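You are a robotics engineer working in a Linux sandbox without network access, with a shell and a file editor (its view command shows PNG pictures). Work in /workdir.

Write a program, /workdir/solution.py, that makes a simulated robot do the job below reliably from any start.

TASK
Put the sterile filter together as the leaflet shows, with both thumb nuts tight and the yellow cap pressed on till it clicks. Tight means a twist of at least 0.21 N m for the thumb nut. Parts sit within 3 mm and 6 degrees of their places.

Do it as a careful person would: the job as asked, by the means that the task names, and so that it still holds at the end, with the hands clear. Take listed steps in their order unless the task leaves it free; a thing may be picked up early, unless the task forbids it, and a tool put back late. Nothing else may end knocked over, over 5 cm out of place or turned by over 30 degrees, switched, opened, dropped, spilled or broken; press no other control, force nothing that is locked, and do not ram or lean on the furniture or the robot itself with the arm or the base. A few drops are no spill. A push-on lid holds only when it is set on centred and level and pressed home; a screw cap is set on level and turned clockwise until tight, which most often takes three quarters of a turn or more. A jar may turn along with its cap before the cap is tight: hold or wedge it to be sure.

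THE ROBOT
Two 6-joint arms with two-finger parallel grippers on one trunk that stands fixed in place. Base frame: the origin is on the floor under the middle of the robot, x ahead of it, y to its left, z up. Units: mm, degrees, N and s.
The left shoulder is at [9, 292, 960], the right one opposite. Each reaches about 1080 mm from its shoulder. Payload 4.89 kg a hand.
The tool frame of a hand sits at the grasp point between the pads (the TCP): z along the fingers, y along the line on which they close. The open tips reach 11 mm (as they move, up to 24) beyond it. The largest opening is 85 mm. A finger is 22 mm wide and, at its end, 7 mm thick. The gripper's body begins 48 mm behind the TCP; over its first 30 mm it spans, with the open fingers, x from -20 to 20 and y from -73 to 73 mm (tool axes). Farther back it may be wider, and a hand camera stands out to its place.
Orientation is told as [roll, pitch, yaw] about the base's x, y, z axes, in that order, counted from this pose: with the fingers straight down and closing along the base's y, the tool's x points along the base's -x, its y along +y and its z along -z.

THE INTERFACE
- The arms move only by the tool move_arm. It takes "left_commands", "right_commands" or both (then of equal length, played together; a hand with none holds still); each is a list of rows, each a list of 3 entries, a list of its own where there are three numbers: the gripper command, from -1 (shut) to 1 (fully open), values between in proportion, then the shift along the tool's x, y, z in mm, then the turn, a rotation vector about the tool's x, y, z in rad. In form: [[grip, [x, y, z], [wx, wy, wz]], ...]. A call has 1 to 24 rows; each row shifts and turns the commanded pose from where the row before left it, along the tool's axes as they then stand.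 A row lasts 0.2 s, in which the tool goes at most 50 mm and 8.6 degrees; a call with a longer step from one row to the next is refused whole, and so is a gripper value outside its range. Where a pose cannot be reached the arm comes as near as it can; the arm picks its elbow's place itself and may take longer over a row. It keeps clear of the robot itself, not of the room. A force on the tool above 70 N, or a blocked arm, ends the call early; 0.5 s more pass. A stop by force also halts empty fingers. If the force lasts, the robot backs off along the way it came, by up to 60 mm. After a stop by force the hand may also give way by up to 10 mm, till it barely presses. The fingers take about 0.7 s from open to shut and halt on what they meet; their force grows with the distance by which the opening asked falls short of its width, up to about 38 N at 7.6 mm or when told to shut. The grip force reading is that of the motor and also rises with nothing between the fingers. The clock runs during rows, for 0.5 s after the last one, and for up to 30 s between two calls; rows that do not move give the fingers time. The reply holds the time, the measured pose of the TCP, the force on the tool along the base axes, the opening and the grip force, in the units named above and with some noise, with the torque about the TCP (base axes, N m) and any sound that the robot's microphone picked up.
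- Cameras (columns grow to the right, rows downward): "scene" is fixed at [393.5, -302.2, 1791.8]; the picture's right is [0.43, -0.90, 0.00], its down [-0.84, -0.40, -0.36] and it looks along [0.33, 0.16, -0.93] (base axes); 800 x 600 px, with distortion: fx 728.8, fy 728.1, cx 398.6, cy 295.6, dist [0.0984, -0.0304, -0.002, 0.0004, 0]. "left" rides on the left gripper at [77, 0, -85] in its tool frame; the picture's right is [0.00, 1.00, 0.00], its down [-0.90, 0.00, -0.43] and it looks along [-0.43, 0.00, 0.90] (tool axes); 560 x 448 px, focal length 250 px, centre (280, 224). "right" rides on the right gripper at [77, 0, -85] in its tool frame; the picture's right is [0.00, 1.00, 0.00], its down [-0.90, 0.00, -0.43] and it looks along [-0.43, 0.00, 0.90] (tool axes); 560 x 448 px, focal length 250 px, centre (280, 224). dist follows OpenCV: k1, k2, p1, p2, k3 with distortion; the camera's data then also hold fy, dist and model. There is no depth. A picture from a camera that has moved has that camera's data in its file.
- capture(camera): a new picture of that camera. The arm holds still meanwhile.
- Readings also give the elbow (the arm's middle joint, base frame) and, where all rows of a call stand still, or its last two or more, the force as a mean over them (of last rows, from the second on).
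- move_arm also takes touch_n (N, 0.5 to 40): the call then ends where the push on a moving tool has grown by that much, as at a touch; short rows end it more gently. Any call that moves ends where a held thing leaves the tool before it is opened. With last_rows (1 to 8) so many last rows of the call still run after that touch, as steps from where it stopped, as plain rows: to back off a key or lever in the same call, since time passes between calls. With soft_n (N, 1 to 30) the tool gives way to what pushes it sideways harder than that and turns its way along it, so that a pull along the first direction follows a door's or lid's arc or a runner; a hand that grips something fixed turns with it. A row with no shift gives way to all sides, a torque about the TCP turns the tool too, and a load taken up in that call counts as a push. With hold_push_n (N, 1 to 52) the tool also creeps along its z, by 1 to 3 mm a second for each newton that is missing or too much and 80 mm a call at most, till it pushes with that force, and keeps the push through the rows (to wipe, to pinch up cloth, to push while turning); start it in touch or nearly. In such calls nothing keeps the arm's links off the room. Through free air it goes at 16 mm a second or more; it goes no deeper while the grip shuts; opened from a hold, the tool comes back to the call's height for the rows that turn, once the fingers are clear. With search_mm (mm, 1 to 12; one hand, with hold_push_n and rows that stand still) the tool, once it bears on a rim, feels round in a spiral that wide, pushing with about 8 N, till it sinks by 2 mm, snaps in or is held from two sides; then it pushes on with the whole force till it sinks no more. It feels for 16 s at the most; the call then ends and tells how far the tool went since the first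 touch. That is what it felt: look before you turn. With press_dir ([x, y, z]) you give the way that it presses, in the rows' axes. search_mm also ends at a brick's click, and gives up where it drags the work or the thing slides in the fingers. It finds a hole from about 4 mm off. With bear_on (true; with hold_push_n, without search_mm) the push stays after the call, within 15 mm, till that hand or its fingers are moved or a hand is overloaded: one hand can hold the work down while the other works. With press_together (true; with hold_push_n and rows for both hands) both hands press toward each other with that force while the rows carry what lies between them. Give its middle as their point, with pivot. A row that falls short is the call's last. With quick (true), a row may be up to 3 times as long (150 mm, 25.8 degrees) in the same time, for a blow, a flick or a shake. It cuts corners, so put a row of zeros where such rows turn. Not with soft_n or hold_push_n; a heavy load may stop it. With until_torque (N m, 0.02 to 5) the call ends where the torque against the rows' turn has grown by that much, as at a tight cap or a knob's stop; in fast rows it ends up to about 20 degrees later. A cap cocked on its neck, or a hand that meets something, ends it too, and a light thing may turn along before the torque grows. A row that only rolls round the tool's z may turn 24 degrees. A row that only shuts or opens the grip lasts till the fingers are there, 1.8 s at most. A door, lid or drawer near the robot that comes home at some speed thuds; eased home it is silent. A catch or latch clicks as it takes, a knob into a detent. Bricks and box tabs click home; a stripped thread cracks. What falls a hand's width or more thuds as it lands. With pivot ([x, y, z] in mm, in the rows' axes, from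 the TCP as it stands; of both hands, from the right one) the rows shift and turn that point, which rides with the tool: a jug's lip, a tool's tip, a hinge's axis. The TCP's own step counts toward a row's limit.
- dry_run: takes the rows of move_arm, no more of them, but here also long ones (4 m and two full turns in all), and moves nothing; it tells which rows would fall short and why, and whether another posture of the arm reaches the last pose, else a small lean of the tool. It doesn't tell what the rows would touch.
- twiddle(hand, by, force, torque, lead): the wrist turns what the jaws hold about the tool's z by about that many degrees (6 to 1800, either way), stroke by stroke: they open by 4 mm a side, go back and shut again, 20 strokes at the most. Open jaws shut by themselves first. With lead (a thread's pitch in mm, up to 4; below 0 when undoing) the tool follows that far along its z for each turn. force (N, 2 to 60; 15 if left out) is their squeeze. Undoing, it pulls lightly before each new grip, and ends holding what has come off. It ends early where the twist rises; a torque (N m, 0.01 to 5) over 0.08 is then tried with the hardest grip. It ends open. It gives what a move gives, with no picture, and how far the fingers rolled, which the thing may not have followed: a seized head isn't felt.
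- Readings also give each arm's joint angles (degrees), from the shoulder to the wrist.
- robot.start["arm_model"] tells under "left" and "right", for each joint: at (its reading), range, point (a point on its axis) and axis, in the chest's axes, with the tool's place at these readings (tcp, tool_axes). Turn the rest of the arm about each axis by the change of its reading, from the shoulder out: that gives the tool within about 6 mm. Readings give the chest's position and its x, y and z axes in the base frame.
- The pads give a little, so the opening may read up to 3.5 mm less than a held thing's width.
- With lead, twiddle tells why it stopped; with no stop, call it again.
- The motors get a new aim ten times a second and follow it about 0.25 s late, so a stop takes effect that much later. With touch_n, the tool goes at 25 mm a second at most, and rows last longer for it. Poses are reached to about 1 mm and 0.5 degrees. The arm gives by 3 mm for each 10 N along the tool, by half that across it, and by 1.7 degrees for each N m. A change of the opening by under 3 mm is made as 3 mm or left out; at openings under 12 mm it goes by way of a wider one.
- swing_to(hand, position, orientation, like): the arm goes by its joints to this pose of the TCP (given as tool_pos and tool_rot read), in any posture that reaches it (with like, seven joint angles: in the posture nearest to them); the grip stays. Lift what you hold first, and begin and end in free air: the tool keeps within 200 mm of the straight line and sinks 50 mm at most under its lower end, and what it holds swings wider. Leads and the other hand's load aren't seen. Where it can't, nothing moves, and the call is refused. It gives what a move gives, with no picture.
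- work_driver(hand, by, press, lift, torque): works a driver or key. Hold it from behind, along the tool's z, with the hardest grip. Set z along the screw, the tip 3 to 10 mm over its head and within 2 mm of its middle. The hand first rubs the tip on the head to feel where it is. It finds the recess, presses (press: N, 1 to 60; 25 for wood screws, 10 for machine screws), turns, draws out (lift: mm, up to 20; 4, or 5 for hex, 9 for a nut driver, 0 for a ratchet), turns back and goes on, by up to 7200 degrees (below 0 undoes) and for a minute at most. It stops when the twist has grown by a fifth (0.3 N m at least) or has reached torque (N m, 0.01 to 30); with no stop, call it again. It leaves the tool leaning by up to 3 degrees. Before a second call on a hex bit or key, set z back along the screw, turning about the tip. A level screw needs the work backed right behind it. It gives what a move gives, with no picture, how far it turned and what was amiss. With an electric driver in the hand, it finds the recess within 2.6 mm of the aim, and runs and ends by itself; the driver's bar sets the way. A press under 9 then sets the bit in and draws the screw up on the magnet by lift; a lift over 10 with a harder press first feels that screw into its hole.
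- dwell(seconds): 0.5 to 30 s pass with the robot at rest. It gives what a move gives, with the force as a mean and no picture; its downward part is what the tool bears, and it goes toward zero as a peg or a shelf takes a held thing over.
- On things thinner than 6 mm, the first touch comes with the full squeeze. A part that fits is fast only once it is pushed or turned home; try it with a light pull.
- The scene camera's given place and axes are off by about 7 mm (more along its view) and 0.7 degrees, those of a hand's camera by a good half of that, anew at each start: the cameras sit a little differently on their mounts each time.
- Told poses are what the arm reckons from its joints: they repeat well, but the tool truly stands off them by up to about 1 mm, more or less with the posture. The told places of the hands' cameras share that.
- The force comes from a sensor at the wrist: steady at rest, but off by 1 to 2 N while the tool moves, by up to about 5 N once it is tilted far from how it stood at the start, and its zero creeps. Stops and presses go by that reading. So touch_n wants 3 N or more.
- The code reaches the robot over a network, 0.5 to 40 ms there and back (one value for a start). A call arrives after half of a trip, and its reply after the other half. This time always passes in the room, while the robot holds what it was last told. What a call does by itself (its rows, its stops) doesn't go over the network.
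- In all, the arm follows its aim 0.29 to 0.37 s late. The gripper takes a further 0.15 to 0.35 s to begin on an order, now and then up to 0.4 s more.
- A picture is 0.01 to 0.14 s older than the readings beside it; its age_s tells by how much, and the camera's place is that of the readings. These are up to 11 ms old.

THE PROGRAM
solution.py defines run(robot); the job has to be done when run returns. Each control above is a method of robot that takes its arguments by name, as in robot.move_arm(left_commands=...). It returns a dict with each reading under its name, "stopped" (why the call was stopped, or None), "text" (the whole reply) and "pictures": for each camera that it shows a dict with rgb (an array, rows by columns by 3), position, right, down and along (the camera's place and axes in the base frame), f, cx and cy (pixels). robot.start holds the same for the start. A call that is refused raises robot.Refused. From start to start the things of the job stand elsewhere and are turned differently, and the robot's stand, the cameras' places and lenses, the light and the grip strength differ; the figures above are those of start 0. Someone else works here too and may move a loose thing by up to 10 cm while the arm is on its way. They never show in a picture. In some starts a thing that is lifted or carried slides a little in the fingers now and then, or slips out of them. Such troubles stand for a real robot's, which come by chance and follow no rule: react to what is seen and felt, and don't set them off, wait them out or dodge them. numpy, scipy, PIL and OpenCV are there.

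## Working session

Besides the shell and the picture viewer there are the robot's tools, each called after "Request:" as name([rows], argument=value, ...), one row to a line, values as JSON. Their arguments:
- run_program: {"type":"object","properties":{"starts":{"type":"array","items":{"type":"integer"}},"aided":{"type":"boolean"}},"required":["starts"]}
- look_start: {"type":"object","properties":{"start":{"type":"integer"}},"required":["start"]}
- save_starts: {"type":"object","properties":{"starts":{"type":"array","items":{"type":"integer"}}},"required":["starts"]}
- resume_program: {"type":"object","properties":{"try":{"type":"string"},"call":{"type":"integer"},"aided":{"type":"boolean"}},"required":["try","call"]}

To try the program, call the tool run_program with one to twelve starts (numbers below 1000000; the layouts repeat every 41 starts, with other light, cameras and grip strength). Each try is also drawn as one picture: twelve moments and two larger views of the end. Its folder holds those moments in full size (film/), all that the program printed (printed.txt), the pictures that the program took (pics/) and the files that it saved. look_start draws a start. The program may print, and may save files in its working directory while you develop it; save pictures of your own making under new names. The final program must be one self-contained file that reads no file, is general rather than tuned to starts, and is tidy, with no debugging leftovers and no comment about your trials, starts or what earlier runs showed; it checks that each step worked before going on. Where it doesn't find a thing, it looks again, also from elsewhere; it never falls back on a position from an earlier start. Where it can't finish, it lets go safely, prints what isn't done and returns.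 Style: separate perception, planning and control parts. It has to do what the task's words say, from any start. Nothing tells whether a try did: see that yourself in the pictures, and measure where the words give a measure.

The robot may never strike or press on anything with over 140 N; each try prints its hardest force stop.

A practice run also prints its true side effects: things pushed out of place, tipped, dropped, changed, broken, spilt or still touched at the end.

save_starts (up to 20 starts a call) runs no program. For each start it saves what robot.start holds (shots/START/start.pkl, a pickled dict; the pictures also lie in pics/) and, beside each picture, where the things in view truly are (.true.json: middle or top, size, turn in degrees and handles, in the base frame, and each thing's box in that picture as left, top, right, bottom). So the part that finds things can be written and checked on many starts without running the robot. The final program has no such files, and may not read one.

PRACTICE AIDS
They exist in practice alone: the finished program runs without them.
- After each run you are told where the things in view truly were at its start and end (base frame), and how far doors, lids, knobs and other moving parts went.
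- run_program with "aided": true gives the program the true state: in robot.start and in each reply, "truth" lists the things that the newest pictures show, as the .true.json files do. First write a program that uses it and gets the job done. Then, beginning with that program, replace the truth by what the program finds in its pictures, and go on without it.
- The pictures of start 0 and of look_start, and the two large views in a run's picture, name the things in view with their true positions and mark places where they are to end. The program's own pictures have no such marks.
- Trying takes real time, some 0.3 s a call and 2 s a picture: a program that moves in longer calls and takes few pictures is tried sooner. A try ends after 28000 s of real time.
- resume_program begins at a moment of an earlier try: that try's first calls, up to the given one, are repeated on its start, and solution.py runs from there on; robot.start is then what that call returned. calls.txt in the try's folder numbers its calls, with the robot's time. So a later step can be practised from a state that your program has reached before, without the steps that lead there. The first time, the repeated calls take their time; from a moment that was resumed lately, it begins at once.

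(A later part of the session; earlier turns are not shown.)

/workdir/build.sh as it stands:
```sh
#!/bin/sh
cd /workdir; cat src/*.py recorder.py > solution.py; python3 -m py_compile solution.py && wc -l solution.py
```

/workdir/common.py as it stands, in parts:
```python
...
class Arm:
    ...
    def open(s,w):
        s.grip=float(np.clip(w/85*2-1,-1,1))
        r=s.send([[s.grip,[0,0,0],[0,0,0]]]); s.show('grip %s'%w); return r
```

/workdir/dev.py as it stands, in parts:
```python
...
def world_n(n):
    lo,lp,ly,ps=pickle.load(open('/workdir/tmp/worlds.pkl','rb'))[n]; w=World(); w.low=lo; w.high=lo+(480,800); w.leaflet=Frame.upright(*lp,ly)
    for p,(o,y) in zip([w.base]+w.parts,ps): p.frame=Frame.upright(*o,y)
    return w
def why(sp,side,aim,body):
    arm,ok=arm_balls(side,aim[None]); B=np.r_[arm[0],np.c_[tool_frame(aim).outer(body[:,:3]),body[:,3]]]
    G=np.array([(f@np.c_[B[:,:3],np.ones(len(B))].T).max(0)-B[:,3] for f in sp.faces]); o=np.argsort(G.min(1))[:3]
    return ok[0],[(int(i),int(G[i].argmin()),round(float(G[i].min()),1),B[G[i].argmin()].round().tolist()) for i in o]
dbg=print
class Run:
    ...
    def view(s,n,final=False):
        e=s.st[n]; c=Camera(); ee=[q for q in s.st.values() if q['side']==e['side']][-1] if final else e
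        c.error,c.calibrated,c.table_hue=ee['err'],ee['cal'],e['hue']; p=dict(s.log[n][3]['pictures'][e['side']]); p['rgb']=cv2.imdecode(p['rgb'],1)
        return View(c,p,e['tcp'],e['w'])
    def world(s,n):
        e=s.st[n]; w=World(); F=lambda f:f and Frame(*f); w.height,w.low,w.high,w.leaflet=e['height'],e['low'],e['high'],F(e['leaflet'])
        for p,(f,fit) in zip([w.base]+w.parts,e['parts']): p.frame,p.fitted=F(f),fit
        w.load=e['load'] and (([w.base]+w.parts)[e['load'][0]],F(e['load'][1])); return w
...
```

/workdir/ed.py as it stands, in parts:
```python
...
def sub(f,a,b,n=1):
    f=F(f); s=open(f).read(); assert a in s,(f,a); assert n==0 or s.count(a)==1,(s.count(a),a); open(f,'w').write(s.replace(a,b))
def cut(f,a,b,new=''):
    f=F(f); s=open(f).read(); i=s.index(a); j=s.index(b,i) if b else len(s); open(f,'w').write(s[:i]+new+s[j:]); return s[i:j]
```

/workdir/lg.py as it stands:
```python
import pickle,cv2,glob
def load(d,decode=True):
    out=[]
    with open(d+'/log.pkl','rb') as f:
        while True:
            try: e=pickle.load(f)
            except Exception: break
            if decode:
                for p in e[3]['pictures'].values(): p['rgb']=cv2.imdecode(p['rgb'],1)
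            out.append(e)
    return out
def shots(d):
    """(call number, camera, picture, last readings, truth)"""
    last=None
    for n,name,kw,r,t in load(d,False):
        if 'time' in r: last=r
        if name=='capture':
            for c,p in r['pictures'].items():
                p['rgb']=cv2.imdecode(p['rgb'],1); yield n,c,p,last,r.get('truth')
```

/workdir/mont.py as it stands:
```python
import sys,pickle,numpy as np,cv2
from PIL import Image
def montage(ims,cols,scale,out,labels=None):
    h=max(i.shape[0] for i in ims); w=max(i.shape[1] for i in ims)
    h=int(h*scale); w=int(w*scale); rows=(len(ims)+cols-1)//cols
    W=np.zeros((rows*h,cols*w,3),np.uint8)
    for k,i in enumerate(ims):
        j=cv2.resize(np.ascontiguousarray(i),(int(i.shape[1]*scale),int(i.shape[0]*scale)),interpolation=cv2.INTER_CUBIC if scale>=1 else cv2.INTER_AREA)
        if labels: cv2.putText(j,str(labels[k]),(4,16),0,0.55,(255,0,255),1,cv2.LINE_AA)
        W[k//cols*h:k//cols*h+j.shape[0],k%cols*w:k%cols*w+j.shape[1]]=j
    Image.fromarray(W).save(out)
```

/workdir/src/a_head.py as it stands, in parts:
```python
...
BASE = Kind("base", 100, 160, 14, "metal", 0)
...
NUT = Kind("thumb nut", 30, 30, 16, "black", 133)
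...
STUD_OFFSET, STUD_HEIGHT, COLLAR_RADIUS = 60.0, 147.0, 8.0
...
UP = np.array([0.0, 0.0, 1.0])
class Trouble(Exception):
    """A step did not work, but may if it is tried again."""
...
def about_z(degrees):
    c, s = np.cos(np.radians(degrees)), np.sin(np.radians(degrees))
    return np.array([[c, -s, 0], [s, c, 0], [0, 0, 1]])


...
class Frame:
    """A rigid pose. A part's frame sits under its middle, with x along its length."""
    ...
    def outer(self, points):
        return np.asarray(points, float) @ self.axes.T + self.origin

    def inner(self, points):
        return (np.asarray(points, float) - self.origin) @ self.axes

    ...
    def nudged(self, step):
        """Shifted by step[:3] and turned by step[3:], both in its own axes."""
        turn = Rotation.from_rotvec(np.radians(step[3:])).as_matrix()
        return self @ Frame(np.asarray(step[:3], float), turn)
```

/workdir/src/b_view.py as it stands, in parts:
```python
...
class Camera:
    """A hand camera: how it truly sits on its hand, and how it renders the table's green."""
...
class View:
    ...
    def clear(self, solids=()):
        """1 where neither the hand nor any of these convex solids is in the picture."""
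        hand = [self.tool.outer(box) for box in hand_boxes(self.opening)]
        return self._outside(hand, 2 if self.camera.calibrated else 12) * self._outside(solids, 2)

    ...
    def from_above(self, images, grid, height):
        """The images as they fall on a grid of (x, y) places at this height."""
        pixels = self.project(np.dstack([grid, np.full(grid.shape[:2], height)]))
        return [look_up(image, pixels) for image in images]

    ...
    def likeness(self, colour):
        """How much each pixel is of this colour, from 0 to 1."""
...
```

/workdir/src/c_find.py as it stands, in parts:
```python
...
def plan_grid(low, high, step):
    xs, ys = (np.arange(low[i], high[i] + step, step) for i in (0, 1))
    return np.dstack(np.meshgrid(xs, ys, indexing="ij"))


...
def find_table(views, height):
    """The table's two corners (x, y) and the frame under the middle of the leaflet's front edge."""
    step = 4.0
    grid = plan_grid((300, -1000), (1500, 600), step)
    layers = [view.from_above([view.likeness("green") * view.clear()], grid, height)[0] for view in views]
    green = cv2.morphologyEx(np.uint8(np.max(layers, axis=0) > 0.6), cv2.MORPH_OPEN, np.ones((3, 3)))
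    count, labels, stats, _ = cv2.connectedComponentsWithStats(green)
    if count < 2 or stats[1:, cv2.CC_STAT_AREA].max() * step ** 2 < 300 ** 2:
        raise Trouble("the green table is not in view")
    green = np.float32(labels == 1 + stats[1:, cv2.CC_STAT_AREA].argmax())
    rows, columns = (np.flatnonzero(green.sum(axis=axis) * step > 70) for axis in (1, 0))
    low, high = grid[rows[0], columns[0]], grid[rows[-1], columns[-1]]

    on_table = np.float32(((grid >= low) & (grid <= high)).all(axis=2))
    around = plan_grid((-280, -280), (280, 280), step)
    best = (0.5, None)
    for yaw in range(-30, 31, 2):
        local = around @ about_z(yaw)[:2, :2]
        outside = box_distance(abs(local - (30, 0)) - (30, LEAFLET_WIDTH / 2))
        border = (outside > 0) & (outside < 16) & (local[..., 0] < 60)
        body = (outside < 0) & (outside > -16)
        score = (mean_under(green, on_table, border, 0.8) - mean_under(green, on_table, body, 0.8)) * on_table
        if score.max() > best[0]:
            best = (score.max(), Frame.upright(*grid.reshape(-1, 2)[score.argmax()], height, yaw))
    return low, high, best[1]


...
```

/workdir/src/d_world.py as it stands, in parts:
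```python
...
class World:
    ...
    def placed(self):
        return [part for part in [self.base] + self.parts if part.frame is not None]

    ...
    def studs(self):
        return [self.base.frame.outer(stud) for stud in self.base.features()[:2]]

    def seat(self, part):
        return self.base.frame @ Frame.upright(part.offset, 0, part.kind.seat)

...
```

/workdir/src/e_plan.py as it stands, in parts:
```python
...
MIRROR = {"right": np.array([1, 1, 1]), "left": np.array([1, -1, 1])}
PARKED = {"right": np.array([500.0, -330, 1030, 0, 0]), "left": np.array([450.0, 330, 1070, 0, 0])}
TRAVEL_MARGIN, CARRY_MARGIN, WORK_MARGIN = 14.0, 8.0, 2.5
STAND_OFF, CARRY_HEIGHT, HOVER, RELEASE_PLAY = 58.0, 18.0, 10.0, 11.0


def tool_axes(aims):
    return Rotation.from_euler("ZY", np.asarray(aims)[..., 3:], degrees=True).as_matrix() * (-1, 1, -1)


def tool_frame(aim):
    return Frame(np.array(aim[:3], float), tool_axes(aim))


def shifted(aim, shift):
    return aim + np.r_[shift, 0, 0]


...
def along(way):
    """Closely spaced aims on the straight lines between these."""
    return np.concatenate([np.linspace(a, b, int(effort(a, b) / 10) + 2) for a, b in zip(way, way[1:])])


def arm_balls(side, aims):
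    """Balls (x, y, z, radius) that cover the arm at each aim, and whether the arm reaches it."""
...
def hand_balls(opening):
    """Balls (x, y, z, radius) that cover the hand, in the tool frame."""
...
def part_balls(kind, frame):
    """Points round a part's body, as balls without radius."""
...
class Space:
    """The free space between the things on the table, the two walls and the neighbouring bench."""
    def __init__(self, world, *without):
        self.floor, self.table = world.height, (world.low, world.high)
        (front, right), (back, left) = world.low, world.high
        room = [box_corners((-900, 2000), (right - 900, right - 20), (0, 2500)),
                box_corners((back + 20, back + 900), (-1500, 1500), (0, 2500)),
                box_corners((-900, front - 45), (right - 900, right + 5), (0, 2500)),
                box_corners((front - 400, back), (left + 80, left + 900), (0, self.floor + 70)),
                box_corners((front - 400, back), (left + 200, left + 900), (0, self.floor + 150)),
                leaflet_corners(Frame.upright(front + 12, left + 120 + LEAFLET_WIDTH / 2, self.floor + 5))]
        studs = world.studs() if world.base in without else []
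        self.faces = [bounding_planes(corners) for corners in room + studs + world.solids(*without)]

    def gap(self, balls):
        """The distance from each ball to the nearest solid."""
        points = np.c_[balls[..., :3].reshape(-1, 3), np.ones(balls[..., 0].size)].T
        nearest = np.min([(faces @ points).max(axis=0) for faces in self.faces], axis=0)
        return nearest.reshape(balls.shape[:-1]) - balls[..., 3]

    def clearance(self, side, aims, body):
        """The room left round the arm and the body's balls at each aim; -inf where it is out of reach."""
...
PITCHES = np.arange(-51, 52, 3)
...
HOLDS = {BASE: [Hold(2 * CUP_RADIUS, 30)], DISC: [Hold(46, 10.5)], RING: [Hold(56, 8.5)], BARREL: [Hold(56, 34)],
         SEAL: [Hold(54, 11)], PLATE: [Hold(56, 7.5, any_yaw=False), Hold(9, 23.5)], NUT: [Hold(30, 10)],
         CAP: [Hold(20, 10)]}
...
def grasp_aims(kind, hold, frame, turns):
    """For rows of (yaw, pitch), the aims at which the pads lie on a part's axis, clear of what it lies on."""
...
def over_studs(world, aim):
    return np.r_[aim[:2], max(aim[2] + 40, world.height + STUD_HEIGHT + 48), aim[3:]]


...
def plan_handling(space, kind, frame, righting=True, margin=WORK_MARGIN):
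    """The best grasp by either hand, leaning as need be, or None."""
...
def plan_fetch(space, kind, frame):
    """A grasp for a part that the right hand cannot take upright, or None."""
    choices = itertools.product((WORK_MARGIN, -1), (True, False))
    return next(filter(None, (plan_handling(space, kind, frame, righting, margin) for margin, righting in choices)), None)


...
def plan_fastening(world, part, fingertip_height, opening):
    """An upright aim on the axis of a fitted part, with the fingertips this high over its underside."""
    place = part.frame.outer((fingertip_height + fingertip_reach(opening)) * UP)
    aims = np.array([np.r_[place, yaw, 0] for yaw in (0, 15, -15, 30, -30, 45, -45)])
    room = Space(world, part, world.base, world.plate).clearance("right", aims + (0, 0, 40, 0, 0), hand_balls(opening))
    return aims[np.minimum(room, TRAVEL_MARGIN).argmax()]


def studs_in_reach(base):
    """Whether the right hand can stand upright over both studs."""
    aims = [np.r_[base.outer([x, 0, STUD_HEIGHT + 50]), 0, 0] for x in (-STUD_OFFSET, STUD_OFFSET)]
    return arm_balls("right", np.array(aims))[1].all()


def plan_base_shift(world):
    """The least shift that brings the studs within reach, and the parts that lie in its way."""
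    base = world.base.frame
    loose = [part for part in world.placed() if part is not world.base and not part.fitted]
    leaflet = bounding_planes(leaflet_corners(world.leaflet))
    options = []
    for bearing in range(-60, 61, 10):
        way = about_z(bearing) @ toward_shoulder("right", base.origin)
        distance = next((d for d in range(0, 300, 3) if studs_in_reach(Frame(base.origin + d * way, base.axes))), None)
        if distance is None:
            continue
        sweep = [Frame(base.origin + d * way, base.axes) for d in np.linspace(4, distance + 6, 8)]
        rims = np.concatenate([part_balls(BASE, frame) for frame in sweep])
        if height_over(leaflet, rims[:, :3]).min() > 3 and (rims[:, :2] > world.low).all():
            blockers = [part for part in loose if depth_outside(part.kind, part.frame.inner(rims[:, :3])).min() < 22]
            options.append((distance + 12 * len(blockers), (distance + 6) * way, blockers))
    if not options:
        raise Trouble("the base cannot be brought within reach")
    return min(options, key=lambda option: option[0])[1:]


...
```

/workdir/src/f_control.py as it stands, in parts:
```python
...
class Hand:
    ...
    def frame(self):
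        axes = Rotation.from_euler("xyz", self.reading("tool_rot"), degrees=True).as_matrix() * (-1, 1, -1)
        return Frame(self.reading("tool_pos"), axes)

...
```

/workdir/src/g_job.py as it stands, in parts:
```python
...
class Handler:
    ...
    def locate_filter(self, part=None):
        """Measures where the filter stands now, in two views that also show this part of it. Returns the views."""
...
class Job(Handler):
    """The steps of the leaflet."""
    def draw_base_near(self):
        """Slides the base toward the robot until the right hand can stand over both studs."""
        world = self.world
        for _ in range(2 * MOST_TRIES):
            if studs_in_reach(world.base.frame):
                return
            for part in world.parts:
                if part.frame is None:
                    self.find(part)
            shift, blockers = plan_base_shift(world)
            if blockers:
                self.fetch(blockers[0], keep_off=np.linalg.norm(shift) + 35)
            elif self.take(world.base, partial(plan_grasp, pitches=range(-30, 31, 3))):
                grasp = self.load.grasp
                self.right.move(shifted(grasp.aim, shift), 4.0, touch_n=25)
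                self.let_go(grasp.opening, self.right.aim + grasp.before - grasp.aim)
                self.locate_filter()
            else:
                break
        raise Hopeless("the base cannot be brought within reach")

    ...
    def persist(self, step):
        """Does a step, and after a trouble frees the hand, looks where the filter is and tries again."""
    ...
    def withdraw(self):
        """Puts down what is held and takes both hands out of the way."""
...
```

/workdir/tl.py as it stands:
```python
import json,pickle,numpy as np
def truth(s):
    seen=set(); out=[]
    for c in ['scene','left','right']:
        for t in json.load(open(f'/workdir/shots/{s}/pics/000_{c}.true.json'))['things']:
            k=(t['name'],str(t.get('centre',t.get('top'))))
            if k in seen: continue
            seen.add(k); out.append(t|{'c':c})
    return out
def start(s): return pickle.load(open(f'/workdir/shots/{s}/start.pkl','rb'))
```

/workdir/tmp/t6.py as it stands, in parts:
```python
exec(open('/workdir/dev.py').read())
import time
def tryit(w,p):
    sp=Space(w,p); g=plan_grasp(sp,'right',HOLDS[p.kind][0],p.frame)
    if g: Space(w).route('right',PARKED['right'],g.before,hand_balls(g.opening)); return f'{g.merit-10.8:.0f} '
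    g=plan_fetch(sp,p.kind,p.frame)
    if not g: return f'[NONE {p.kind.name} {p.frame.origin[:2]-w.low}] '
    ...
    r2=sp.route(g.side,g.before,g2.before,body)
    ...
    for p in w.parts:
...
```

```bash
cd /workdir && cat tmp/mkw.py; cat > tmp/t30.py <<'EOF'
exec(open('/workdir/dev.py').read())
for d in sorted(glob.glob('/workdir/runs/02[01]*')):
    R=Run(d); ns=[n for n in R.ns if n<=38]; h=R.st[R.ns[-1]]['height']
    grid=plan_grid((300,-1000),(1500,600),2.0); out=[]
    for n in ns[:6]:
        v=R.view(n,True); g=v.from_above([v.likeness('green')*v.clear()],grid,h)[0]>0.6
        g=cv2.morphologyEx(np.uint8(g),cv2.MORPH_OPEN,np.ones((5,5)))
        c,l,s,_=cv2.connectedComponentsWithStats(g); g=l==1+s[1:,4].argmax()
        r,c=(np.flatnonzero(g.sum(axis=a)*2>70) for a in (1,0))
        out.append('%d%s %d %d %d %d'%(n,R.st[n]['side'][0],*grid[r[0],c[0]],*grid[r[-1],c[-1]]))
    print(d[-8:],' | '.join(out))
EOF
python3 tmp/t30.py
```

```text
exec(open('/workdir/dev.py').read())
import tl,time
# table edges and leaflets of saved layouts from the survey logs
def world_of(d):
    V,T=log_views(d); w=World(); lo,hi,L=find_table(V,740)
    w.low=np.array([round((lo[0]+8-10)/50)*50+10,round((lo[1]+5-20)/50)*50+20.]); w.high=w.low+(480,800)
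    lf=[q for q in T if q['name']=='filter leaflet'][0]; w.leaflet=Frame.upright(*lf['centre'][:2],740,lf['yaw']+90).nudged([-96,0,0,0,0,0]); used=[]
    for p in [w.base]+w.parts:
        q=[q for q in T if q['name']==NAMES[p.kind] and q not in used][0]; used.append(q); p.frame=Frame.upright(*q['centre'][:2],740,q['yaw'])
    return w
W={}
for d in SURVEYS:
    w=world_of(d); W[int(d.split('start')[1])]=(w.low,w.leaflet.origin,w.leaflet.yaw,[(p.frame.origin,p.frame.yaw) for p in [w.base]+w.parts])
pickle.dump(W,open('tmp/worlds.pkl','wb'))
0_start1 3l 700 -582 1190 228 | 6r 700 -582 1194 228 | 8l 710 -282 1190 228 | 11r 712 -582 1192 228 | 13r 712 -580 1190 228 | 15r 712 -582 1166 12
_start10 3l 652 -586 1144 228 | 6r 654 -584 1142 228 | 8l 662 -328 1144 228 | 11r 662 -582 1144 228 | 13r 662 -582 1104 228 | 15r 660 -582 968 112
0_start8 3l 652 -580 1142 228 | 6r 654 -582 1146 232 | 8l 662 -340 1142 228 | 11r 662 -582 1144 230 | 13r 662 -580 1142 228 | 15r 662 -582 1072 172
0_start9 3l 706 -678 1206 136 | 6r 700 -682 1128 130 | 8l 716 -368 1204 134 | 11r 712 -682 1196 130 | 13r 710 -682 1194 130 | 15r 710 -684 1138 -4
_start11 3l 556 -466 1048 176 | 6r 558 -630 1044 184 | 8l 560 -368 1048 176 | 11r 560 -630 1042 186 | 13r 560 -628 1040 182 | 15r 558 -632 954 156
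_start12 3l 698 -582 1192 228 | 6r 700 -582 1192 232 | 8l 710 -332 1192 228 | 11r 710 -582 1192 230 | 13r 710 -580 1180 230 | 15r 712 -582 1056 116
1_start3 3l 606 -584 1092 226 | 6r 606 -584 1096 230 | 8l 612 -340 1090 226 | 11r 612 -582 1094 228 | 13r 612 -582 1092 228 | 15r 610 -586 976 224
1_start6 3l 606 -600 1082 178 | 6r 606 -632 1092 180 | 8l 614 -388 1084 176 | 11r 612 -632 1092 180 | 13r 612 -630 1090 180 | 15r 610 -632 1038 52
```

```bash
cd /workdir && grep -n "no room" runs/021_start12/dbg.txt | head -2; cat > tmp/t31.py <<'EOF'
exec(open('/workdir/dev.py').read())
R=Run('021_start12')
n=[int(l.split()[0][1:]) for l in open(R.d+'/dbg.txt') if 'no room' in l][0]
n=max(k for k in R.ns if k<=n); w=R.world(n); p,held=w.load; print(n,p.kind.name,p.offset,w.base.frame.origin,w.base.frame.yaw,held.origin,w.leaflet.origin,w.leaflet.yaw)
sp=Space(w,p); rest=w.seat(p).outer([0,0,7]); print(rest)
for yaw in range(-180,181,30):
    aim=np.r_[rest-tool_axes([0,0,0,yaw,0])@held.origin,yaw,0]; away=over_studs(w,aim)
    print(yaw,aim,away[2],[why(sp,'right',a,hand_balls(41)) for a in (aim,away)])
EOF
python3 tmp/t31.py | cut -c1-330
```

```text
159:#575 Trying again: there is no room to fit the thumb nut
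164:#591 Trying again: there is no room to fit the thumb nut
574 thumb nut 60.0 [ 889.2  -183.86  739.69] 87.04334000230497 [ 0.37  0.03 27.71] [ 976.   -196.    739.69] -2.0
[ 892.3  -123.94  879.69]
-180 [ 891.92 -123.9   907.4  -180.      0.  ] 947.401287977778 [(np.False_, [(8, 14, 11.6, [892.0, -148.0, 889.0, 4.0]), (15, 13, 12.6, [884.0, -148.0, 889.0, 4.0]), (16, 16, 14.6, [887.0, -151.0, 898.0, 7.0])]), (np.False_, [(8, 13, 38.6, [884.0, -148.0, 929.0, 4.0]), (16, 14, 40.5, [892.0, -148.0, 929.0, 4.0]), (15, 13, 52.6,
-150 [ 891.96 -124.09  907.4  -150.      0.  ] 947.401287977778 [(np.True_, [(8, 14, 11.6, [904.0, -145.0, 889.0, 4.0]), (15, 13, 12.6, [897.0, -149.0, 889.0, 4.0]), (16, 16, 17.9, [901.0, -150.0, 898.0, 7.0])]), (np.False_, [(8, 13, 38.6, [897.0, -149.0, 929.0, 4.0]), (16, 13, 41.3, [897.0, -149.0, 929.0, 4.0]), (15, 13, 52.6, 
-120 [ 892.08 -124.24  907.4  -120.      0.  ] 947.401287977778 [(np.True_, [(8, 14, 11.6, [913.0, -136.0, 889.0, 4.0]), (15, 13, 12.6, [909.0, -143.0, 889.0, 4.0]), (14, 13, 27.8, [909.0, -143.0, 889.0, 4.0])]), (np.False_, [(8, 13, 38.6, [909.0, -143.0, 929.0, 4.0]), (16, 13, 47.8, [909.0, -143.0, 929.0, 4.0]), (15, 13, 52.6, 
-90 [ 892.26 -124.31  907.4   -90.      0.  ] 947.401287977778 [(np.True_, [(8, 14, 11.6, [916.0, -124.0, 889.0, 4.0]), (15, 13, 12.6, [916.0, -132.0, 889.0, 4.0]), (14, 27, 35.2, [868.0, -132.0, 889.0, 4.0])]), (np.False_, [(8, 13, 38.6, [916.0, -132.0, 929.0, 4.0]), (15, 13, 52.6, [916.0, -132.0, 929.0, 4.0]), (16, 27, 54.8, [
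-60 [ 892.45 -124.27  907.4   -60.      0.  ] 947.401287977778 [(np.True_, [(8, 14, 11.6, [913.0, -112.0, 889.0, 4.0]), (15, 13, 12.6, [917.0, -119.0, 889.0, 4.0]), (14, 27, 26.2, [875.0, -143.0, 889.0, 4.0])]), (np.False_, [(8, 13, 38.6, [917.0, -119.0, 929.0, 4.0]), (16, 27, 46.2, [875.0, -143.0, 929.0, 4.0]), (15, 13, 52.6, [
-30 [ 892.6  -124.15  907.4   -30.      0.  ] 947.401287977778 [(np.True_, [(8, 14, 11.6, [905.0, -103.0, 889.0, 4.0]), (15, 13, 12.6, [911.0, -107.0, 889.0, 4.0]), (16, 30, 16.3, [883.0, -150.0, 898.0, 7.0])]), (np.False_, [(8, 13, 38.6, [911.0, -107.0, 929.0, 4.0]), (16, 27, 40.4, [887.0, -149.0, 929.0, 4.0]), (15, 13, 52.6, [
0 [ 892.67 -123.97  907.4     0.      0.  ] 947.401287977778 [(np.True_, [(8, 14, 11.6, [893.0, -100.0, 889.0, 4.0]), (15, 27, 12.6, [900.0, -148.0, 889.0, 4.0]), (16, 33, 14.4, [888.0, -151.0, 898.0, 7.0])]), (np.False_, [(8, 13, 38.6, [900.0, -100.0, 929.0, 4.0]), (16, 28, 40.6, [893.0, -148.0, 929.0, 4.0]), (15, 13, 52.6, [90
30 [ 892.63 -123.78  907.4    30.      0.  ] 947.401287977778 [(np.True_, [(8, 14, 11.6, [881.0, -103.0, 889.0, 4.0]), (15, 14, 12.6, [881.0, -103.0, 889.0, 4.0]), (16, 33, 18.5, [902.0, -150.0, 898.0, 7.0])]), (np.False_, [(8, 13, 38.6, [887.0, -99.0, 929.0, 4.0]), (16, 29, 41.6, [898.0, -148.0, 929.0, 4.0]), (15, 13, 52.6, [88
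60 [ 892.51 -123.63  907.4    60.      0.  ] 947.401287977778 [(np.True_, [(8, 14, 11.6, [872.0, -112.0, 889.0, 4.0]), (15, 13, 12.6, [875.0, -105.0, 889.0, 4.0]), (14, 29, 28.3, [910.0, -142.0, 889.0, 4.0])]), (np.False_, [(8, 13, 38.6, [875.0, -105.0, 929.0, 4.0]), (16, 29, 48.3, [910.0, -142.0, 929.0, 4.0]), (15, 13, 52.6, [8
90 [ 892.33 -123.56  907.4    90.      0.  ] 947.401287977778 [(np.True_, [(8, 14, 11.6, [868.0, -124.0, 889.0, 4.0]), (15, 13, 12.6, [868.0, -116.0, 889.0, 4.0]), (14, 15, 35.7, [868.0, -131.0, 889.0, 4.0])]), (np.False_, [(8, 13, 38.6, [868.0, -116.0, 929.0, 4.0]), (15, 13, 52.6, [868.0, -116.0, 929.0, 4.0]), (16, 15, 55.3, [8
120 [ 892.14 -123.6   907.4   120.      0.  ] 947.401287977778 [(np.True_, [(8, 14, 11.6, [871.0, -136.0, 889.0, 4.0]), (15, 13, 12.6, [868.0, -129.0, 889.0, 4.0]), (14, 15, 26.7, [875.0, -142.0, 889.0, 4.0])]), (np.False_, [(8, 13, 38.6, [868.0, -129.0, 929.0, 4.0]), (16, 15, 46.7, [875.0, -142.0, 929.0, 4.0]), (15, 13, 52.6, [
150 [ 891.99 -123.72  907.4   150.      0.  ] 947.401287977778 [(np.True_, [(8, 14, 11.6, [880.0, -145.0, 889.0, 4.0]), (15, 13, 12.6, [873.0, -141.0, 889.0, 4.0]), (16, 19, 16.8, [883.0, -150.0, 898.0, 7.0])]), (np.False_, [(8, 13, 38.6, [873.0, -141.0, 929.0, 4.0]), (16, 15, 40.8, [886.0, -148.0, 929.0, 4.0]), (15, 13, 52.6, [
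180 [ 891.92 -123.9   907.4   180.      0.  ] 947.401287977778 [(np.False_, [(8, 14, 11.6, [892.0, -148.0, 889.0, 4.0]), (15, 13, 12.6, [884.0, -148.0, 889.0, 4.0]), (16, 16, 14.6, [887.0, -151.0, 898.0, 7.0])]), (np.False_, [(8, 13, 38.6, [884.0, -148.0, 929.0, 4.0]), (16, 14, 40.5, [892.0, -148.0, 929.0, 4.0]), (15, 13, 52.6, 
```

```bash
cd /workdir && cat ed.py && cat > tmp/e1.py <<'EOF'
from ed import *
sub('e_', '''STAND_OFF, CARRY_HEIGHT, HOVER, RELEASE_PLAY = 58.0, 18.0, 10.0, 11.0
''', '''STAND_OFF, CARRY_HEIGHT, HOVER, RELEASE_PLAY = 58.0, 18.0, 10.0, 11.0
OVER_STUDS = STUD_HEIGHT + 52   # the height of the TCP at which the fingers are clear of the whole filter
''')
sub('e_', '''max(aim[2] + 40, world.height + STUD_HEIGHT + 48), aim[3:]]''', '''world.height + OVER_STUDS, aim[3:]]''')
sub('e_', '''    room = Space(world, part, world.base, world.plate).clearance("right", aims + (0, 0, 40, 0, 0), hand_balls(opening))
''', '''    above = [over_studs(world, aim) for aim in aims]
    room = Space(world, part, world.base, world.plate).clearance("right", above, hand_balls(opening))
''')
sub('e_', '''def studs_in_reach(base):
    """Whether the right hand can stand upright over both studs."""
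    aims = [np.r_[base.outer([x, 0, STUD_HEIGHT + 50]), 0, 0] for x in (-STUD_OFFSET, STUD_OFFSET)]
''', '''def studs_in_reach(base, spare):
    """Whether the right hand can stand upright over both studs, with this much reach to spare."""
    aims = [np.r_[base.outer([x, 0, OVER_STUDS]) + (spare, 0, 0), 0, 0] for x in (-STUD_OFFSET, STUD_OFFSET)]
''')
sub('e_', '''        distance = next((d for d in range(0, 300, 3) if studs_in_reach(Frame(base.origin + d * way, base.axes))), None)
        if distance is None:
            continue
        sweep = [Frame(base.origin + d * way, base.axes) for d in np.linspace(4, distance + 6, 8)]
''', '''        distances = (d for d in range(6, 300, 3) if studs_in_reach(Frame(base.origin + d * way, base.axes), spare=12))
        distance = next(distances, None)
        if distance is None:
            continue
        sweep = [Frame(base.origin + d * way, base.axes) for d in np.linspace(4, distance, 8)]
''')
sub('e_', '''(distance + 6) * way, blockers))''', '''distance * way, blockers))''')
sub('g_', '''            if studs_in_reach(world.base.frame):''', '''            if studs_in_reach(world.base.frame, spare=1.5 if world.parts[0].fitted else 6):''')
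sub('e_', '''(right - 900, right - 20), (0, 2500)),''', '''(right - 900, right - 18), (0, 2500)),''')
sub('e_', '''(back + 20, back + 900)''', '''(back + 18, back + 900)''')
cut('c_find', '''    layers = [view.from_above([view.likeness("green") * view.clear()]''', '''    on_table = np.float32(((grid >= low)''', '''    greens, seen = np.swapaxes([view.from_above([view.likeness("green") * view.clear(), view.clear()], grid, height)
                                for view in views], 0, 1)
    mostly_green, green = (cv2.morphologyEx(np.uint8(mask), cv2.MORPH_OPEN, np.ones((3, 3)))
                           for mask in (greens.sum(axis=0) > 0.6 * seen.sum(axis=0), greens.max(axis=0) > 0.6))
    count, labels, stats, _ = cv2.connectedComponentsWithStats(green)
    green = np.float32(labels == 1 + stats[1:, cv2.CC_STAT_AREA].argmax()) if count > 1 else green
    if (green * mostly_green).sum() * step ** 2 < 300 ** 2:
        raise Trouble("the green table is not in view")
    rows, columns = (np.flatnonzero((green * mostly_green).sum(axis=axis) * step > 50) for axis in (1, 0))
    low, high = grid[rows[0], columns[0]], grid[rows[-1], columns[-1]]

''')
EOF
python3 - <<'EOF'
import sys; sys.path.insert(0,'/workdir')
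exec(open('/workdir/tmp/e1.py').read())
EOF
sed -n '/^def find_table/,/^def find_drain/p' src/c_find.py
cat > tmp/t32.py <<'EOF'
exec(open('/workdir/dev.py').read())
from multiprocessing import Pool
def one(d):
    R=Run(d); ns=[n for n in R.ns if n<=38]; h=R.st[R.ns[-1]]['height']
    out=[]
    for sel,fin,hh in ((ns[:2],False,740),([n for n in ns if R.st[n]['side']=='right'],True,h),(ns,True,h)):
        lo,hi,L=find_table([R.view(n,fin) for n in sel],hh); out.append('%d %d %d %d L%d %d %d'%(*lo,*hi,*L.origin[:2],L.yaw))
    return d[-10:]+' '+' | '.join(out)
for r in Pool(2).imap(one,sorted(glob.glob('/workdir/runs/019*')+glob.glob('/workdir/runs/02[01]*'))): print(r)
EOF
python3 tmp/t32.py
```

```text
import glob
def F(f): return glob.glob('/workdir/src/'+f+'*.py')[0]
def sub(f,a,b,n=1):
    f=F(f); s=open(f).read(); assert a in s,(f,a); assert n==0 or s.count(a)==1,(s.count(a),a); open(f,'w').write(s.replace(a,b))
def cut(f,a,b,new=''):
    f=F(f); s=open(f).read(); i=s.index(a); j=s.index(b,i) if b else len(s); open(f,'w').write(s[:i]+new+s[j:]); return s[i:j]
def find_table(views, height):
    """The table's two corners (x, y) and the frame under the middle of the leaflet's front edge."""
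    step = 4.0
    grid = plan_grid((300, -1000), (1500, 600), step)
    greens, seen = np.swapaxes([view.from_above([view.likeness("green") * view.clear(), view.clear()], grid, height)
                                for view in views], 0, 1)
    mostly_green, green = (cv2.morphologyEx(np.uint8(mask), cv2.MORPH_OPEN, np.ones((3, 3)))
                           for mask in (greens.sum(axis=0) > 0.6 * seen.sum(axis=0), greens.max(axis=0) > 0.6))
    count, labels, stats, _ = cv2.connectedComponentsWithStats(green)
    green = np.float32(labels == 1 + stats[1:, cv2.CC_STAT_AREA].argmax()) if count > 1 else green
    if (green * mostly_green).sum() * step ** 2 < 300 ** 2:
        raise Trouble("the green table is not in view")
    rows, columns = (np.flatnonzero((green * mostly_green).sum(axis=axis) * step > 50) for axis in (1, 0))
    low, high = grid[rows[0], columns[0]], grid[rows[-1], columns[-1]]

    on_table = np.float32(((grid >= low) & (grid <= high)).all(axis=2))
    around = plan_grid((-280, -280), (280, 280), step)
    best = (0.5, None)
    for yaw in range(-30, 31, 2):
        local = around @ about_z(yaw)[:2, :2]
        outside = box_distance(abs(local - (30, 0)) - (30, LEAFLET_WIDTH / 2))
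        border = (outside > 0) & (outside < 16) & (local[..., 0] < 60)
        body = (outside < 0) & (outside > -16)
        score = (mean_under(green, on_table, border, 0.8) - mean_under(green, on_table, body, 0.8)) * on_table
        if score.max() > best[0]:
            best = (score.max(), Frame.upright(*grid.reshape(-1, 2)[score.argmax()], height, yaw))
    return low, high, best[1]


def find_drain(view, base, hidden):
19_start19 560 -628 1044 176 L852 -220 0 | 560 -632 1036 176 L852 -220 0 | 560 -632 1036 176 L856 -220 0
19_start45 652 -680 1156 128 L952 -276 2 | 660 -680 1140 128 L948 -272 2 | 660 -680 1124 128 L952 -272 2
19_start48 648 -584 1128 224 L936 -204 0 | 660 -580 1140 228 L936 -196 -2 | 660 -580 1140 228 L936 -200 -2
19_start54 604 -632 1088 180 L868 -248 2 | 612 -632 1064 176 L864 -252 4 | 612 -632 1080 176 L864 -252 4
020_start1 696 -584 1192 228 L992 -160 2 | 712 -580 1192 228 L996 -140 0 | 712 -580 1192 228 L1000 -160 0
20_start10 644 -596 1148 224 L940 -256 0 | 664 -580 1144 228 L944 -244 -4 | 664 -580 1140 228 L944 -244 -4
020_start8 656 -580 1132 220 L952 -172 2 | 664 -580 1140 228 L956 -168 0 | 664 -580 1140 228 L956 -168 0
020_start9 700 -688 1208 132 L1008 -280 4 | 708 -680 1192 128 L1008 -276 0 | 708 -680 1192 128 L1012 -276 2
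21_start11 560 -624 1048 176 L852 -216 0 | 560 -628 1032 180 L848 -208 0 | 560 -628 1036 180 L848 -216 0
21_start12 696 -580 1180 224 L968 -196 -2 | 712 -580 1176 228 L976 -196 -2 | 712 -580 1184 228 L976 -196 -2
021_start3 604 -584 1088 220 L904 -192 0 | 612 -584 1092 228 L908 -188 0 | 612 -584 1092 228 L908 -192 0
021_start6 604 -632 1080 180 L896 -208 0 | 612 -632 1088 180 L900 -212 0 | 612 -632 1080 176 L900 -208 0
```

```bash
cd /workdir && python3 - <<'EOF'
from ed import *
cut('c_find', '''    mostly_green, green = (cv2''', '''    on_table = np.float32(((grid >= low)''', '''    green = cv2.morphologyEx(np.uint8(greens.max(axis=0) > 0.6), cv2.MORPH_OPEN, np.ones((3, 3)))
    count, labels, stats, _ = cv2.connectedComponentsWithStats(green)
    green = np.float32(labels == 1 + stats[1:, cv2.CC_STAT_AREA].argmax()) if count > 1 else green
    agreed = green * (greens.sum(axis=0) > 0.6 * seen.sum(axis=0))
    if agreed.sum() * step ** 2 < 300 ** 2:
        raise Trouble("the green table is not in view")
    # Most views show the front and right edges, while the leaflet hides the back one from many.
    low, high = (grid[tuple(np.flatnonzero(mask.sum(axis=axis) * step > 60)[end] for axis in (1, 0))]
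                 for mask, end in ((agreed, 0), (green, -1)))

''')
EOF
python3 tmp/t32.py; cat tmp/t9.py | head -40
```

```text
19_start19 560 -628 1044 176 L852 -220 0 | 560 -632 1040 176 L852 -220 0 | 560 -632 1044 176 L856 -220 0
19_start45 652 -680 1156 132 L952 -276 2 | 660 -680 1140 128 L948 -272 2 | 660 -680 1156 128 L952 -272 2
19_start48 648 -584 1140 224 L936 -204 0 | 664 -580 1144 228 L936 -196 -2 | 660 -580 1144 228 L936 -200 -2
19_start54 604 -632 1088 180 L868 -248 2 | 612 -632 1092 180 L864 -252 4 | 612 -632 1092 180 L864 -252 4
020_start1 700 -584 1196 236 L992 -160 2 | 712 -580 1192 236 L996 -140 0 | 712 -580 1192 236 L1000 -160 0
20_start10 644 -596 1148 228 L940 -256 0 | 664 -580 1144 228 L944 -244 -4 | 664 -580 1144 228 L944 -244 -4
020_start8 656 -580 1152 236 L952 -172 2 | 664 -580 1144 244 L956 -168 0 | 664 -580 1144 244 L956 -168 0
020_start9 700 -688 1208 136 L1008 -280 4 | 712 -680 1196 128 L1008 -276 0 | 712 -680 1204 136 L1012 -276 2
21_start11 560 -624 1048 192 L852 -216 0 | 560 -628 1044 184 L848 -208 0 | 560 -628 1048 184 L848 -216 0
21_start12 696 -580 1180 224 L968 -196 -2 | 712 -580 1192 232 L976 -196 -2 | 712 -580 1192 232 L976 -196 -2
021_start3 604 -584 1092 228 L904 -192 0 | 612 -584 1096 228 L908 -188 0 | 612 -584 1096 228 L908 -192 0
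021_start6 604 -632 1088 180 L896 -208 0 | 612 -632 1092 188 L900 -212 0 | 612 -632 1092 188 L900 -208 0
__name__='x'
exec(open('/workdir/tmp/t6.py').read())
rng=np.random.default_rng(0); n_all=0
for n in pickle.load(open('tmp/worlds.pkl','rb')):
    for i in range(8):
      for rep in range(2):
        w=world_n(n); p=w.parts[i]; sp=Space(w,p); f0=p.frame
        for _ in range(50):
            a=rng.random()*360; f=Frame(f0.origin+about_z(a)@[rng.uniform(60,100),0,0],f0.axes); rim=part_balls(p.kind,f)
            if (rim[:,:2]>w.low).all() and (rim[:,:2]<w.high).all() and sp.gap(rim).min()>15: break
        else: continue
        p.frame=f; n_all+=1
        try: o=tryit(w,p)
        except Trouble as e: o=f'[{e} {p.kind.name}] way'
        if 'NONE' in o or 'way' in o: print(n,o,f.origin[:2].round(),'leaflet',(w.leaflet.inner(f.origin)[:2]).round())
print(n_all)
```

```bash
cd /workdir && cat > tmp/fake.py <<'EOF'
exec(open('/workdir/dev.py').read())
import time,builtins,traceback
from multiprocessing import Pool
dbg=lambda *a:None
class FakeHand:
    def __init__(s,job,side):
        s.job,s.side=job,side; s.aim=PARKED[side].copy(); s.opening=85.; s.sounds=''; s.camera=Camera(); s.camera.calibrated=True; s.reply={'stopped':None}; s.worst=99
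    frame=property(lambda s:tool_frame(s.aim))
    def reading(s,n): return np.zeros(3)
    def move(s,aim,stride=0,**o):
        aim=np.array(aim,float)
        if o.get('touch_n')==5: aim=shifted(aim,4*UP)
        if o.get('touch_n')==4: aim=shifted(aim,6*UP)
        if o.get('touch_n')==26: aim=shifted(aim,16*UP); s.sounds+='snap'
        if not arm_balls(s.side,along([s.aim,aim]))[1].all(): s.job.notes.append('REACH%s'%aim.round().tolist())
        s.aim=aim; s.job.calls+=1; return False
    def settle(s,aim,*a,**k): s.move(aim)
    def grip(s,o): s.opening=float(o+9 if s.job.closing else o)
    def look(s): return s
    tool=frame
    def twiddle(s,*a): return True
class Fake(Job):
    def __init__(s,w,mover=None):
        s.hands={k:FakeHand(s,k) for k in MIRROR}; s.right,s.left=s.hands['right'],s.hands['left']; s.world=w; s.load=None; s.notes=[]; s.calls=0; s.closing=False
        def sight(part,views,near=None,within=0): return mover(part,near) if mover else near
        w.sight=sight; w.track=lambda v:None; w.follow_filter=lambda v:len(v)==2; w.filter_has_moved=lambda *a:False
    def close_on(s,p,g):
        s.closing=True; Job.close_on(s,p,g); s.closing=False
        if p.kind is BASE: s.notes.append('base')
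    def fetch(s,p,keep_off=0.): s.notes.append('F:'+p.kind.name.split()[-1]); Job.fetch(s,p,keep_off)
    def inspect(s,p): s.locate_filter(p); return 0
measure_held=lambda v,k,h:h
def play(w,mover=None):
    j=Fake(w,mover); globals()['print']=lambda *a:j.notes.append(' '.join(map(str,a)))
    try:
        for p in w.parts: j.persist(partial(j.fit,p))
        j.withdraw()
    except Hopeless as e: j.notes.append('HOPELESS '+str(e))
    except Exception: j.notes.append(traceback.format_exc())
    globals()['print']=builtins.print
    return j
def job(a):
    n,seed,moves=a; t=time.time(); w=world_n(n); w.high=w.high+(0,10); rng=np.random.default_rng(seed*100+n); done=[]
    for p in w.placed(): p.frame=p.frame.nudged([*rng.normal(0,1,2),0,0,0,rng.normal(0,.5)])
    w.leaflet=w.leaflet.nudged([*rng.normal(0,3,2),0,0,0,rng.normal(0,1)])
    victim=w.parts[rng.integers(8)] if moves else None
    def mover(p,f0):
        if p is not victim or done: return f0
        sp=Space(w,p)
        for _ in range(50):
            f=Frame(f0.origin+about_z(rng.random()*360)@[rng.uniform(50,100),0,0],f0.axes); rim=part_balls(p.kind,f)
            if (rim[:,:2]>w.low).all() and (rim[:,:2]<w.high).all() and sp.gap(rim).min()>15: done.append('%s>%d,%d'%(p.kind.name.split()[-1],*f.origin[:2])); return f
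        return f0
    j=play(w,mover); return '%d/%d %s %.0fs %s'%(n,seed,done,time.time()-t,list(dict.fromkeys(j.notes)) if len(j.notes)>7 else j.notes)
if __name__=='__main__':
    W=sorted(pickle.load(open('/workdir/tmp/worlds.pkl','rb')))
    if len(sys.argv)>4: W=list(map(int,sys.argv[4:]))
    for r in Pool(2).imap(job,[(n,s,int(sys.argv[3])) for s in range(int(sys.argv[1]),int(sys.argv[2])) for n in W]): print(r,flush=True)
EOF
export OMP_NUM_THREADS=1 OPENBLAS_NUM_THREADS=1; time python3 tmp/fake.py 0 1 0
```

```text
1/0 [] 9s ['F:ring', 'F:barrel', 'F:nut', 'F:nut']
3/0 [] 9s ['F:barrel', 'F:nut', 'F:nut']
6/0 [] 7s ['F:barrel', 'F:plate']
10/0 [] 11s ['F:disc', 'F:nut', 'F:nut', 'F:cap']
13/0 [] 9s ['F:ring', 'F:seal']
15/0 [] 8s ['F:disc', 'F:barrel', 'F:cap']
41/0 [] 10s ['F:barrel', 'F:seal', 'F:cap']
43/0 [] 6s ['F:plate']
48/0 [] 8s ['F:ring', 'F:barrel', 'F:nut']
55/0 [] 7s ['F:disc', 'F:nut']
58/0 [] 8s ['base', 'F:disc', 'F:cap']
60/0 [] 8s ['F:nut']
61/0 [] 7s ['F:seal', 'F:nut']
63/0 [] 10s ['F:plate', 'base', 'F:disc', 'F:nut', 'F:nut']
64/0 [] 8s ['F:ring', 'F:nut']
66/0 [] 15s ['F:plate', 'base', 'F:disc', 'F:barrel', 'F:nut']
67/0 [] 8s ['F:ring', 'F:barrel', 'F:seal']
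69/0 [] 7s ['F:nut', 'F:cap']
real	1m21.177s
user	2m32.573s
sys	0m2.531s
```

```bash
cd /workdir && cat > tmp/addw.py <<'EOF'
exec(open('/workdir/dev.py').read())
import os
W={k%41:v for k,v in pickle.load(open('/workdir/tmp/worlds.pkl','rb')).items()}
for d in sorted(glob.glob('/workdir/runs/019*')+glob.glob('/workdir/runs/0[2-9]*')):
    n=int(d.split('start')[1])%41
    if n in W or not os.path.exists(d+'/state.pkl'): continue
    R=Run(d); w=R.world(min(k for k in R.ns if all(p[0] is not None for p in R.st[k]['parts'])))
    W[n]=(np.array([round((w.low[0]+8-10)/50)*50+10,round((w.low[1]+5-20)/50)*50+20.]),np.r_[w.leaflet.origin[:2],740],w.leaflet.yaw,[(np.r_[p.frame.origin[:2],740],p.frame.yaw) for p in [w.base]+w.parts])
pickle.dump(W,open('/workdir/tmp/worlds.pkl','wb')); print(sorted(W))
EOF
python3 tmp/addw.py; export OMP_NUM_THREADS=1 OPENBLAS_NUM_THREADS=1; time python3 tmp/fake.py 1 5 1 > tmp/fake.out; grep -c . tmp/fake.out; grep "Try\|HOPE\|REACH\|Trace" tmp/fake.out
```

```text
[0, 1, 2, 3, 4, 6, 7, 8, 9, 10, 11, 12, 13, 14, 15, 17, 19, 20, 22, 23, 25, 26, 28]
92
3/4 ['barrel>848,150'] 6s ['F:barrel', 'F:nut', 'HOPELESS the thumb nut lies where no hand can grip it']
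real	6m57.793s
user	13m24.426s
sys	0m12.292s
```

```bash
cd /workdir && cat > tmp/t33.py <<'EOF'
exec(open('/workdir/dev.py').read())
w=world_n(3); p=[q for q in w.parts if q.kind is NUT and q.frame.origin[0]>900][0]; sp=Space(w,p)
print(w.leaflet.origin,w.leaflet.yaw,w.leaflet.inner(p.frame.origin),w.low)
aims=grasp_aims(NUT,HOLDS[NUT][0],p.frame,list(itertools.product(range(-200,201,5),PITCHES)))
for side in MIRROR:
  r=sp.clearance(side,aims,hand_balls(38))
  for i in np.argsort(-r)[:6]: print(side,aims[i],r[i].round(1),why(sp,side,aims[i],hand_balls(38)))
print(plan_fetch(sp,NUT,p.frame))
for yp in ((-45,-30),(-60,-20),(-30,-30),(-90,-15)):
    a=grasp_aims(NUT,HOLDS[NUT][0],p.frame,[yp])[0]; print(a,why(sp,'right',a,hand_balls(38)))
EOF
python3 tmp/t33.py; grep -h -A12 "leaflet" runs/021_start3/*.txt | head -20; ls runs/021_start3
```

```text
[ 901. -188.  740.] 0.0 [  70. -267.    0.] [ 610. -580.]
right [ 969.64 -452.64  767.2   -60.     -9.  ] -0.3 (np.True_, [(19, 44, -0.3, [960.0, -437.0, 884.0, 39.0]), (0, 2, 4.8, [830.0, -552.0, 996.0, 41.0]), (2, 1, 26.6, [458.0, -480.0, 1097.0, 68.0])])
right [ 969.85 -452.53  767.2   -65.     -9.  ] -1.2 (np.True_, [(19, 44, -1.2, [962.0, -436.0, 884.0, 39.0]), (0, 2, 6.2, [833.0, -551.0, 998.0, 41.0]), (2, 1, 27.3, [459.0, -480.0, 1093.0, 68.0])])
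right [ 969.44 -452.77  767.2   -55.     -9.  ] -1.8 (np.True_, [(19, 25, -1.8, [996.0, -418.0, 848.0, 22.0]), (0, 2, 3.2, [827.0, -554.0, 995.0, 41.0]), (2, 1, 25.7, [456.0, -481.0, 1101.0, 68.0])])
right [ 969.44 -452.77  767.2   125.      9.  ] -1.8 (np.True_, [(19, 39, -1.8, [996.0, -418.0, 848.0, 22.0]), (0, 2, 3.2, [827.0, -554.0, 995.0, 41.0]), (2, 1, 25.7, [456.0, -481.0, 1101.0, 68.0])])
right [ 969.25 -452.91  767.2   -50.     -9.  ] -3.9 (np.True_, [(19, 25, -3.9, [993.0, -416.0, 848.0, 22.0]), (0, 2, 1.4, [824.0, -556.0, 994.0, 41.0]), (2, 1, 24.8, [455.0, -482.0, 1105.0, 68.0])])
right [ 969.25 -452.91  767.2   130.      9.  ] -3.9 (np.True_, [(19, 39, -3.9, [993.0, -416.0, 848.0, 22.0]), (0, 2, 1.4, [824.0, -556.0, 994.0, 41.0]), (2, 1, 24.8, [455.0, -482.0, 1105.0, 68.0])])
left [ 983.72 -459.63  765.56 -200.    -51.  ] -inf (np.False_, [(1, 2, -127.1, [1194.0, -365.0, 994.0, 41.0]), (19, 11, -46.6, [1043.0, -285.0, 990.0, 50.0]), (0, 49, 23.9, [1177.0, -530.0, 932.0, 44.0])])
left [ 983.16 -459.43  766.09 -200.    -48.  ] -inf (np.False_, [(1, 2, -115.9, [1183.0, -360.0, 1001.0, 41.0]), (19, 11, -51.3, [1033.0, -280.0, 996.0, 50.0]), (0, 49, 27.2, [1168.0, -527.0, 943.0, 44.0])])
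left [ 982.57 -459.21  766.54 -200.    -45.  ] -inf (np.False_, [(1, 2, -104.3, [1171.0, -355.0, 1007.0, 41.0]), (19, 11, -39.9, [1023.0, -276.0, 1001.0, 50.0]), (0, 49, 30.7, [1159.0, -523.0, 954.0, 44.0])])
left [ 981.95 -458.99  766.93 -200.    -42.  ] -inf (np.False_, [(1, 2, -92.5, [1159.0, -349.0, 1012.0, 41.0]), (19, 11, -28.6, [1012.0, -271.0, 1006.0, 50.0]), (0, 49, 34.4, [1149.0, -520.0, 964.0, 44.0])])
left [ 981.3  -458.75  767.25 -200.    -39.  ] -inf (np.False_, [(1, 2, -80.4, [1147.0, -344.0, 1017.0, 41.0]), (19, 11, -17.3, [1002.0, -266.0, 1010.0, 50.0]), (0, 49, 38.2, [1138.0, -516.0, 973.0, 44.0])])
left [ 980.62 -458.5   767.5  -200.    -36.  ] -inf (np.False_, [(1, 2, -68.1, [1135.0, -338.0, 1021.0, 41.0]), (19, 12, -27.3, [1057.0, -309.0, 1017.0, 50.0]), (0, 49, 42.2, [1127.0, -512.0, 982.0, 44.0])])
Grasp(side='right', hold=Hold(width=30, height=10, any_yaw=True), aim=array([ 969.64, -452.64,  767.2 ,  -60.  ,   -9.  ]), before=array([ 969.64, -452.64,  825.2 ,  -60.  ,   -9.  ]), opening=48, merit=np.float64(16.004039393655805), tip_by=0)
[ 964.84 -448.84  767.78  -45.    -30.  ] (np.True_, [(19, 25, -29.8, [966.0, -390.0, 839.0, 22.0]), (2, 1, 50.6, [443.0, -456.0, 1141.0, 68.0]), (0, 2, 54.0, [774.0, -503.0, 937.0, 41.0])])
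[ 968.02 -449.84  767.61  -60.    -20.  ] (np.True_, [(19, 25, -15.4, [990.0, -405.0, 845.0, 22.0]), (0, 2, 41.1, [814.0, -516.0, 974.0, 41.0]), (2, 1, 44.9, [452.0, -462.0, 1118.0, 68.0])])
[ 963.46 -450.65  767.78  -30.    -30.  ] (np.True_, [(19, 25, -19.9, [949.0, -394.0, 839.0, 22.0]), (0, 2, 30.7, [752.0, -526.0, 930.0, 41.0]), (2, 1, 37.6, [435.0, -469.0, 1154.0, 68.0])])
[ 971.   -450.49  767.23  -90.    -15.  ] (np.True_, [(19, 41, -40.7, [971.0, -346.0, 843.0, 25.0]), (0, 2, 32.3, [855.0, -525.0, 998.0, 41.0]), (2, 1, 40.6, [471.0, -466.0, 1056.0, 68.0])])
calls.txt
dbg.txt
film
film.png
log.pkl
pics
printed.txt
solution.py
state.pkl
```

```bash
cd /workdir && python3 - <<'EOF'
from ed import *
sub('e_','''    choices = itertools.product((WORK_MARGIN, -1), (True, False))
    return next(filter(None, (plan_handling(space, kind, frame, righting, margin) for margin, righting in choices)), None)
''','''    choices = itertools.product((WORK_MARGIN, -1, -BALL_EXCESS), (True, False))
    grasps = (plan_handling(space, kind, frame, righting, margin) for margin, righting in choices)
    return next(filter(None, grasps), None)
''')
sub('e_','''STAND_OFF, CARRY_HEIGHT,''','''BALL_EXCESS = 6.0               # how far the balls that cover the hand may stand out from it
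STAND_OFF, CARRY_HEIGHT,''')
EOF
./build.sh
```

```text
1920 solution.py
```

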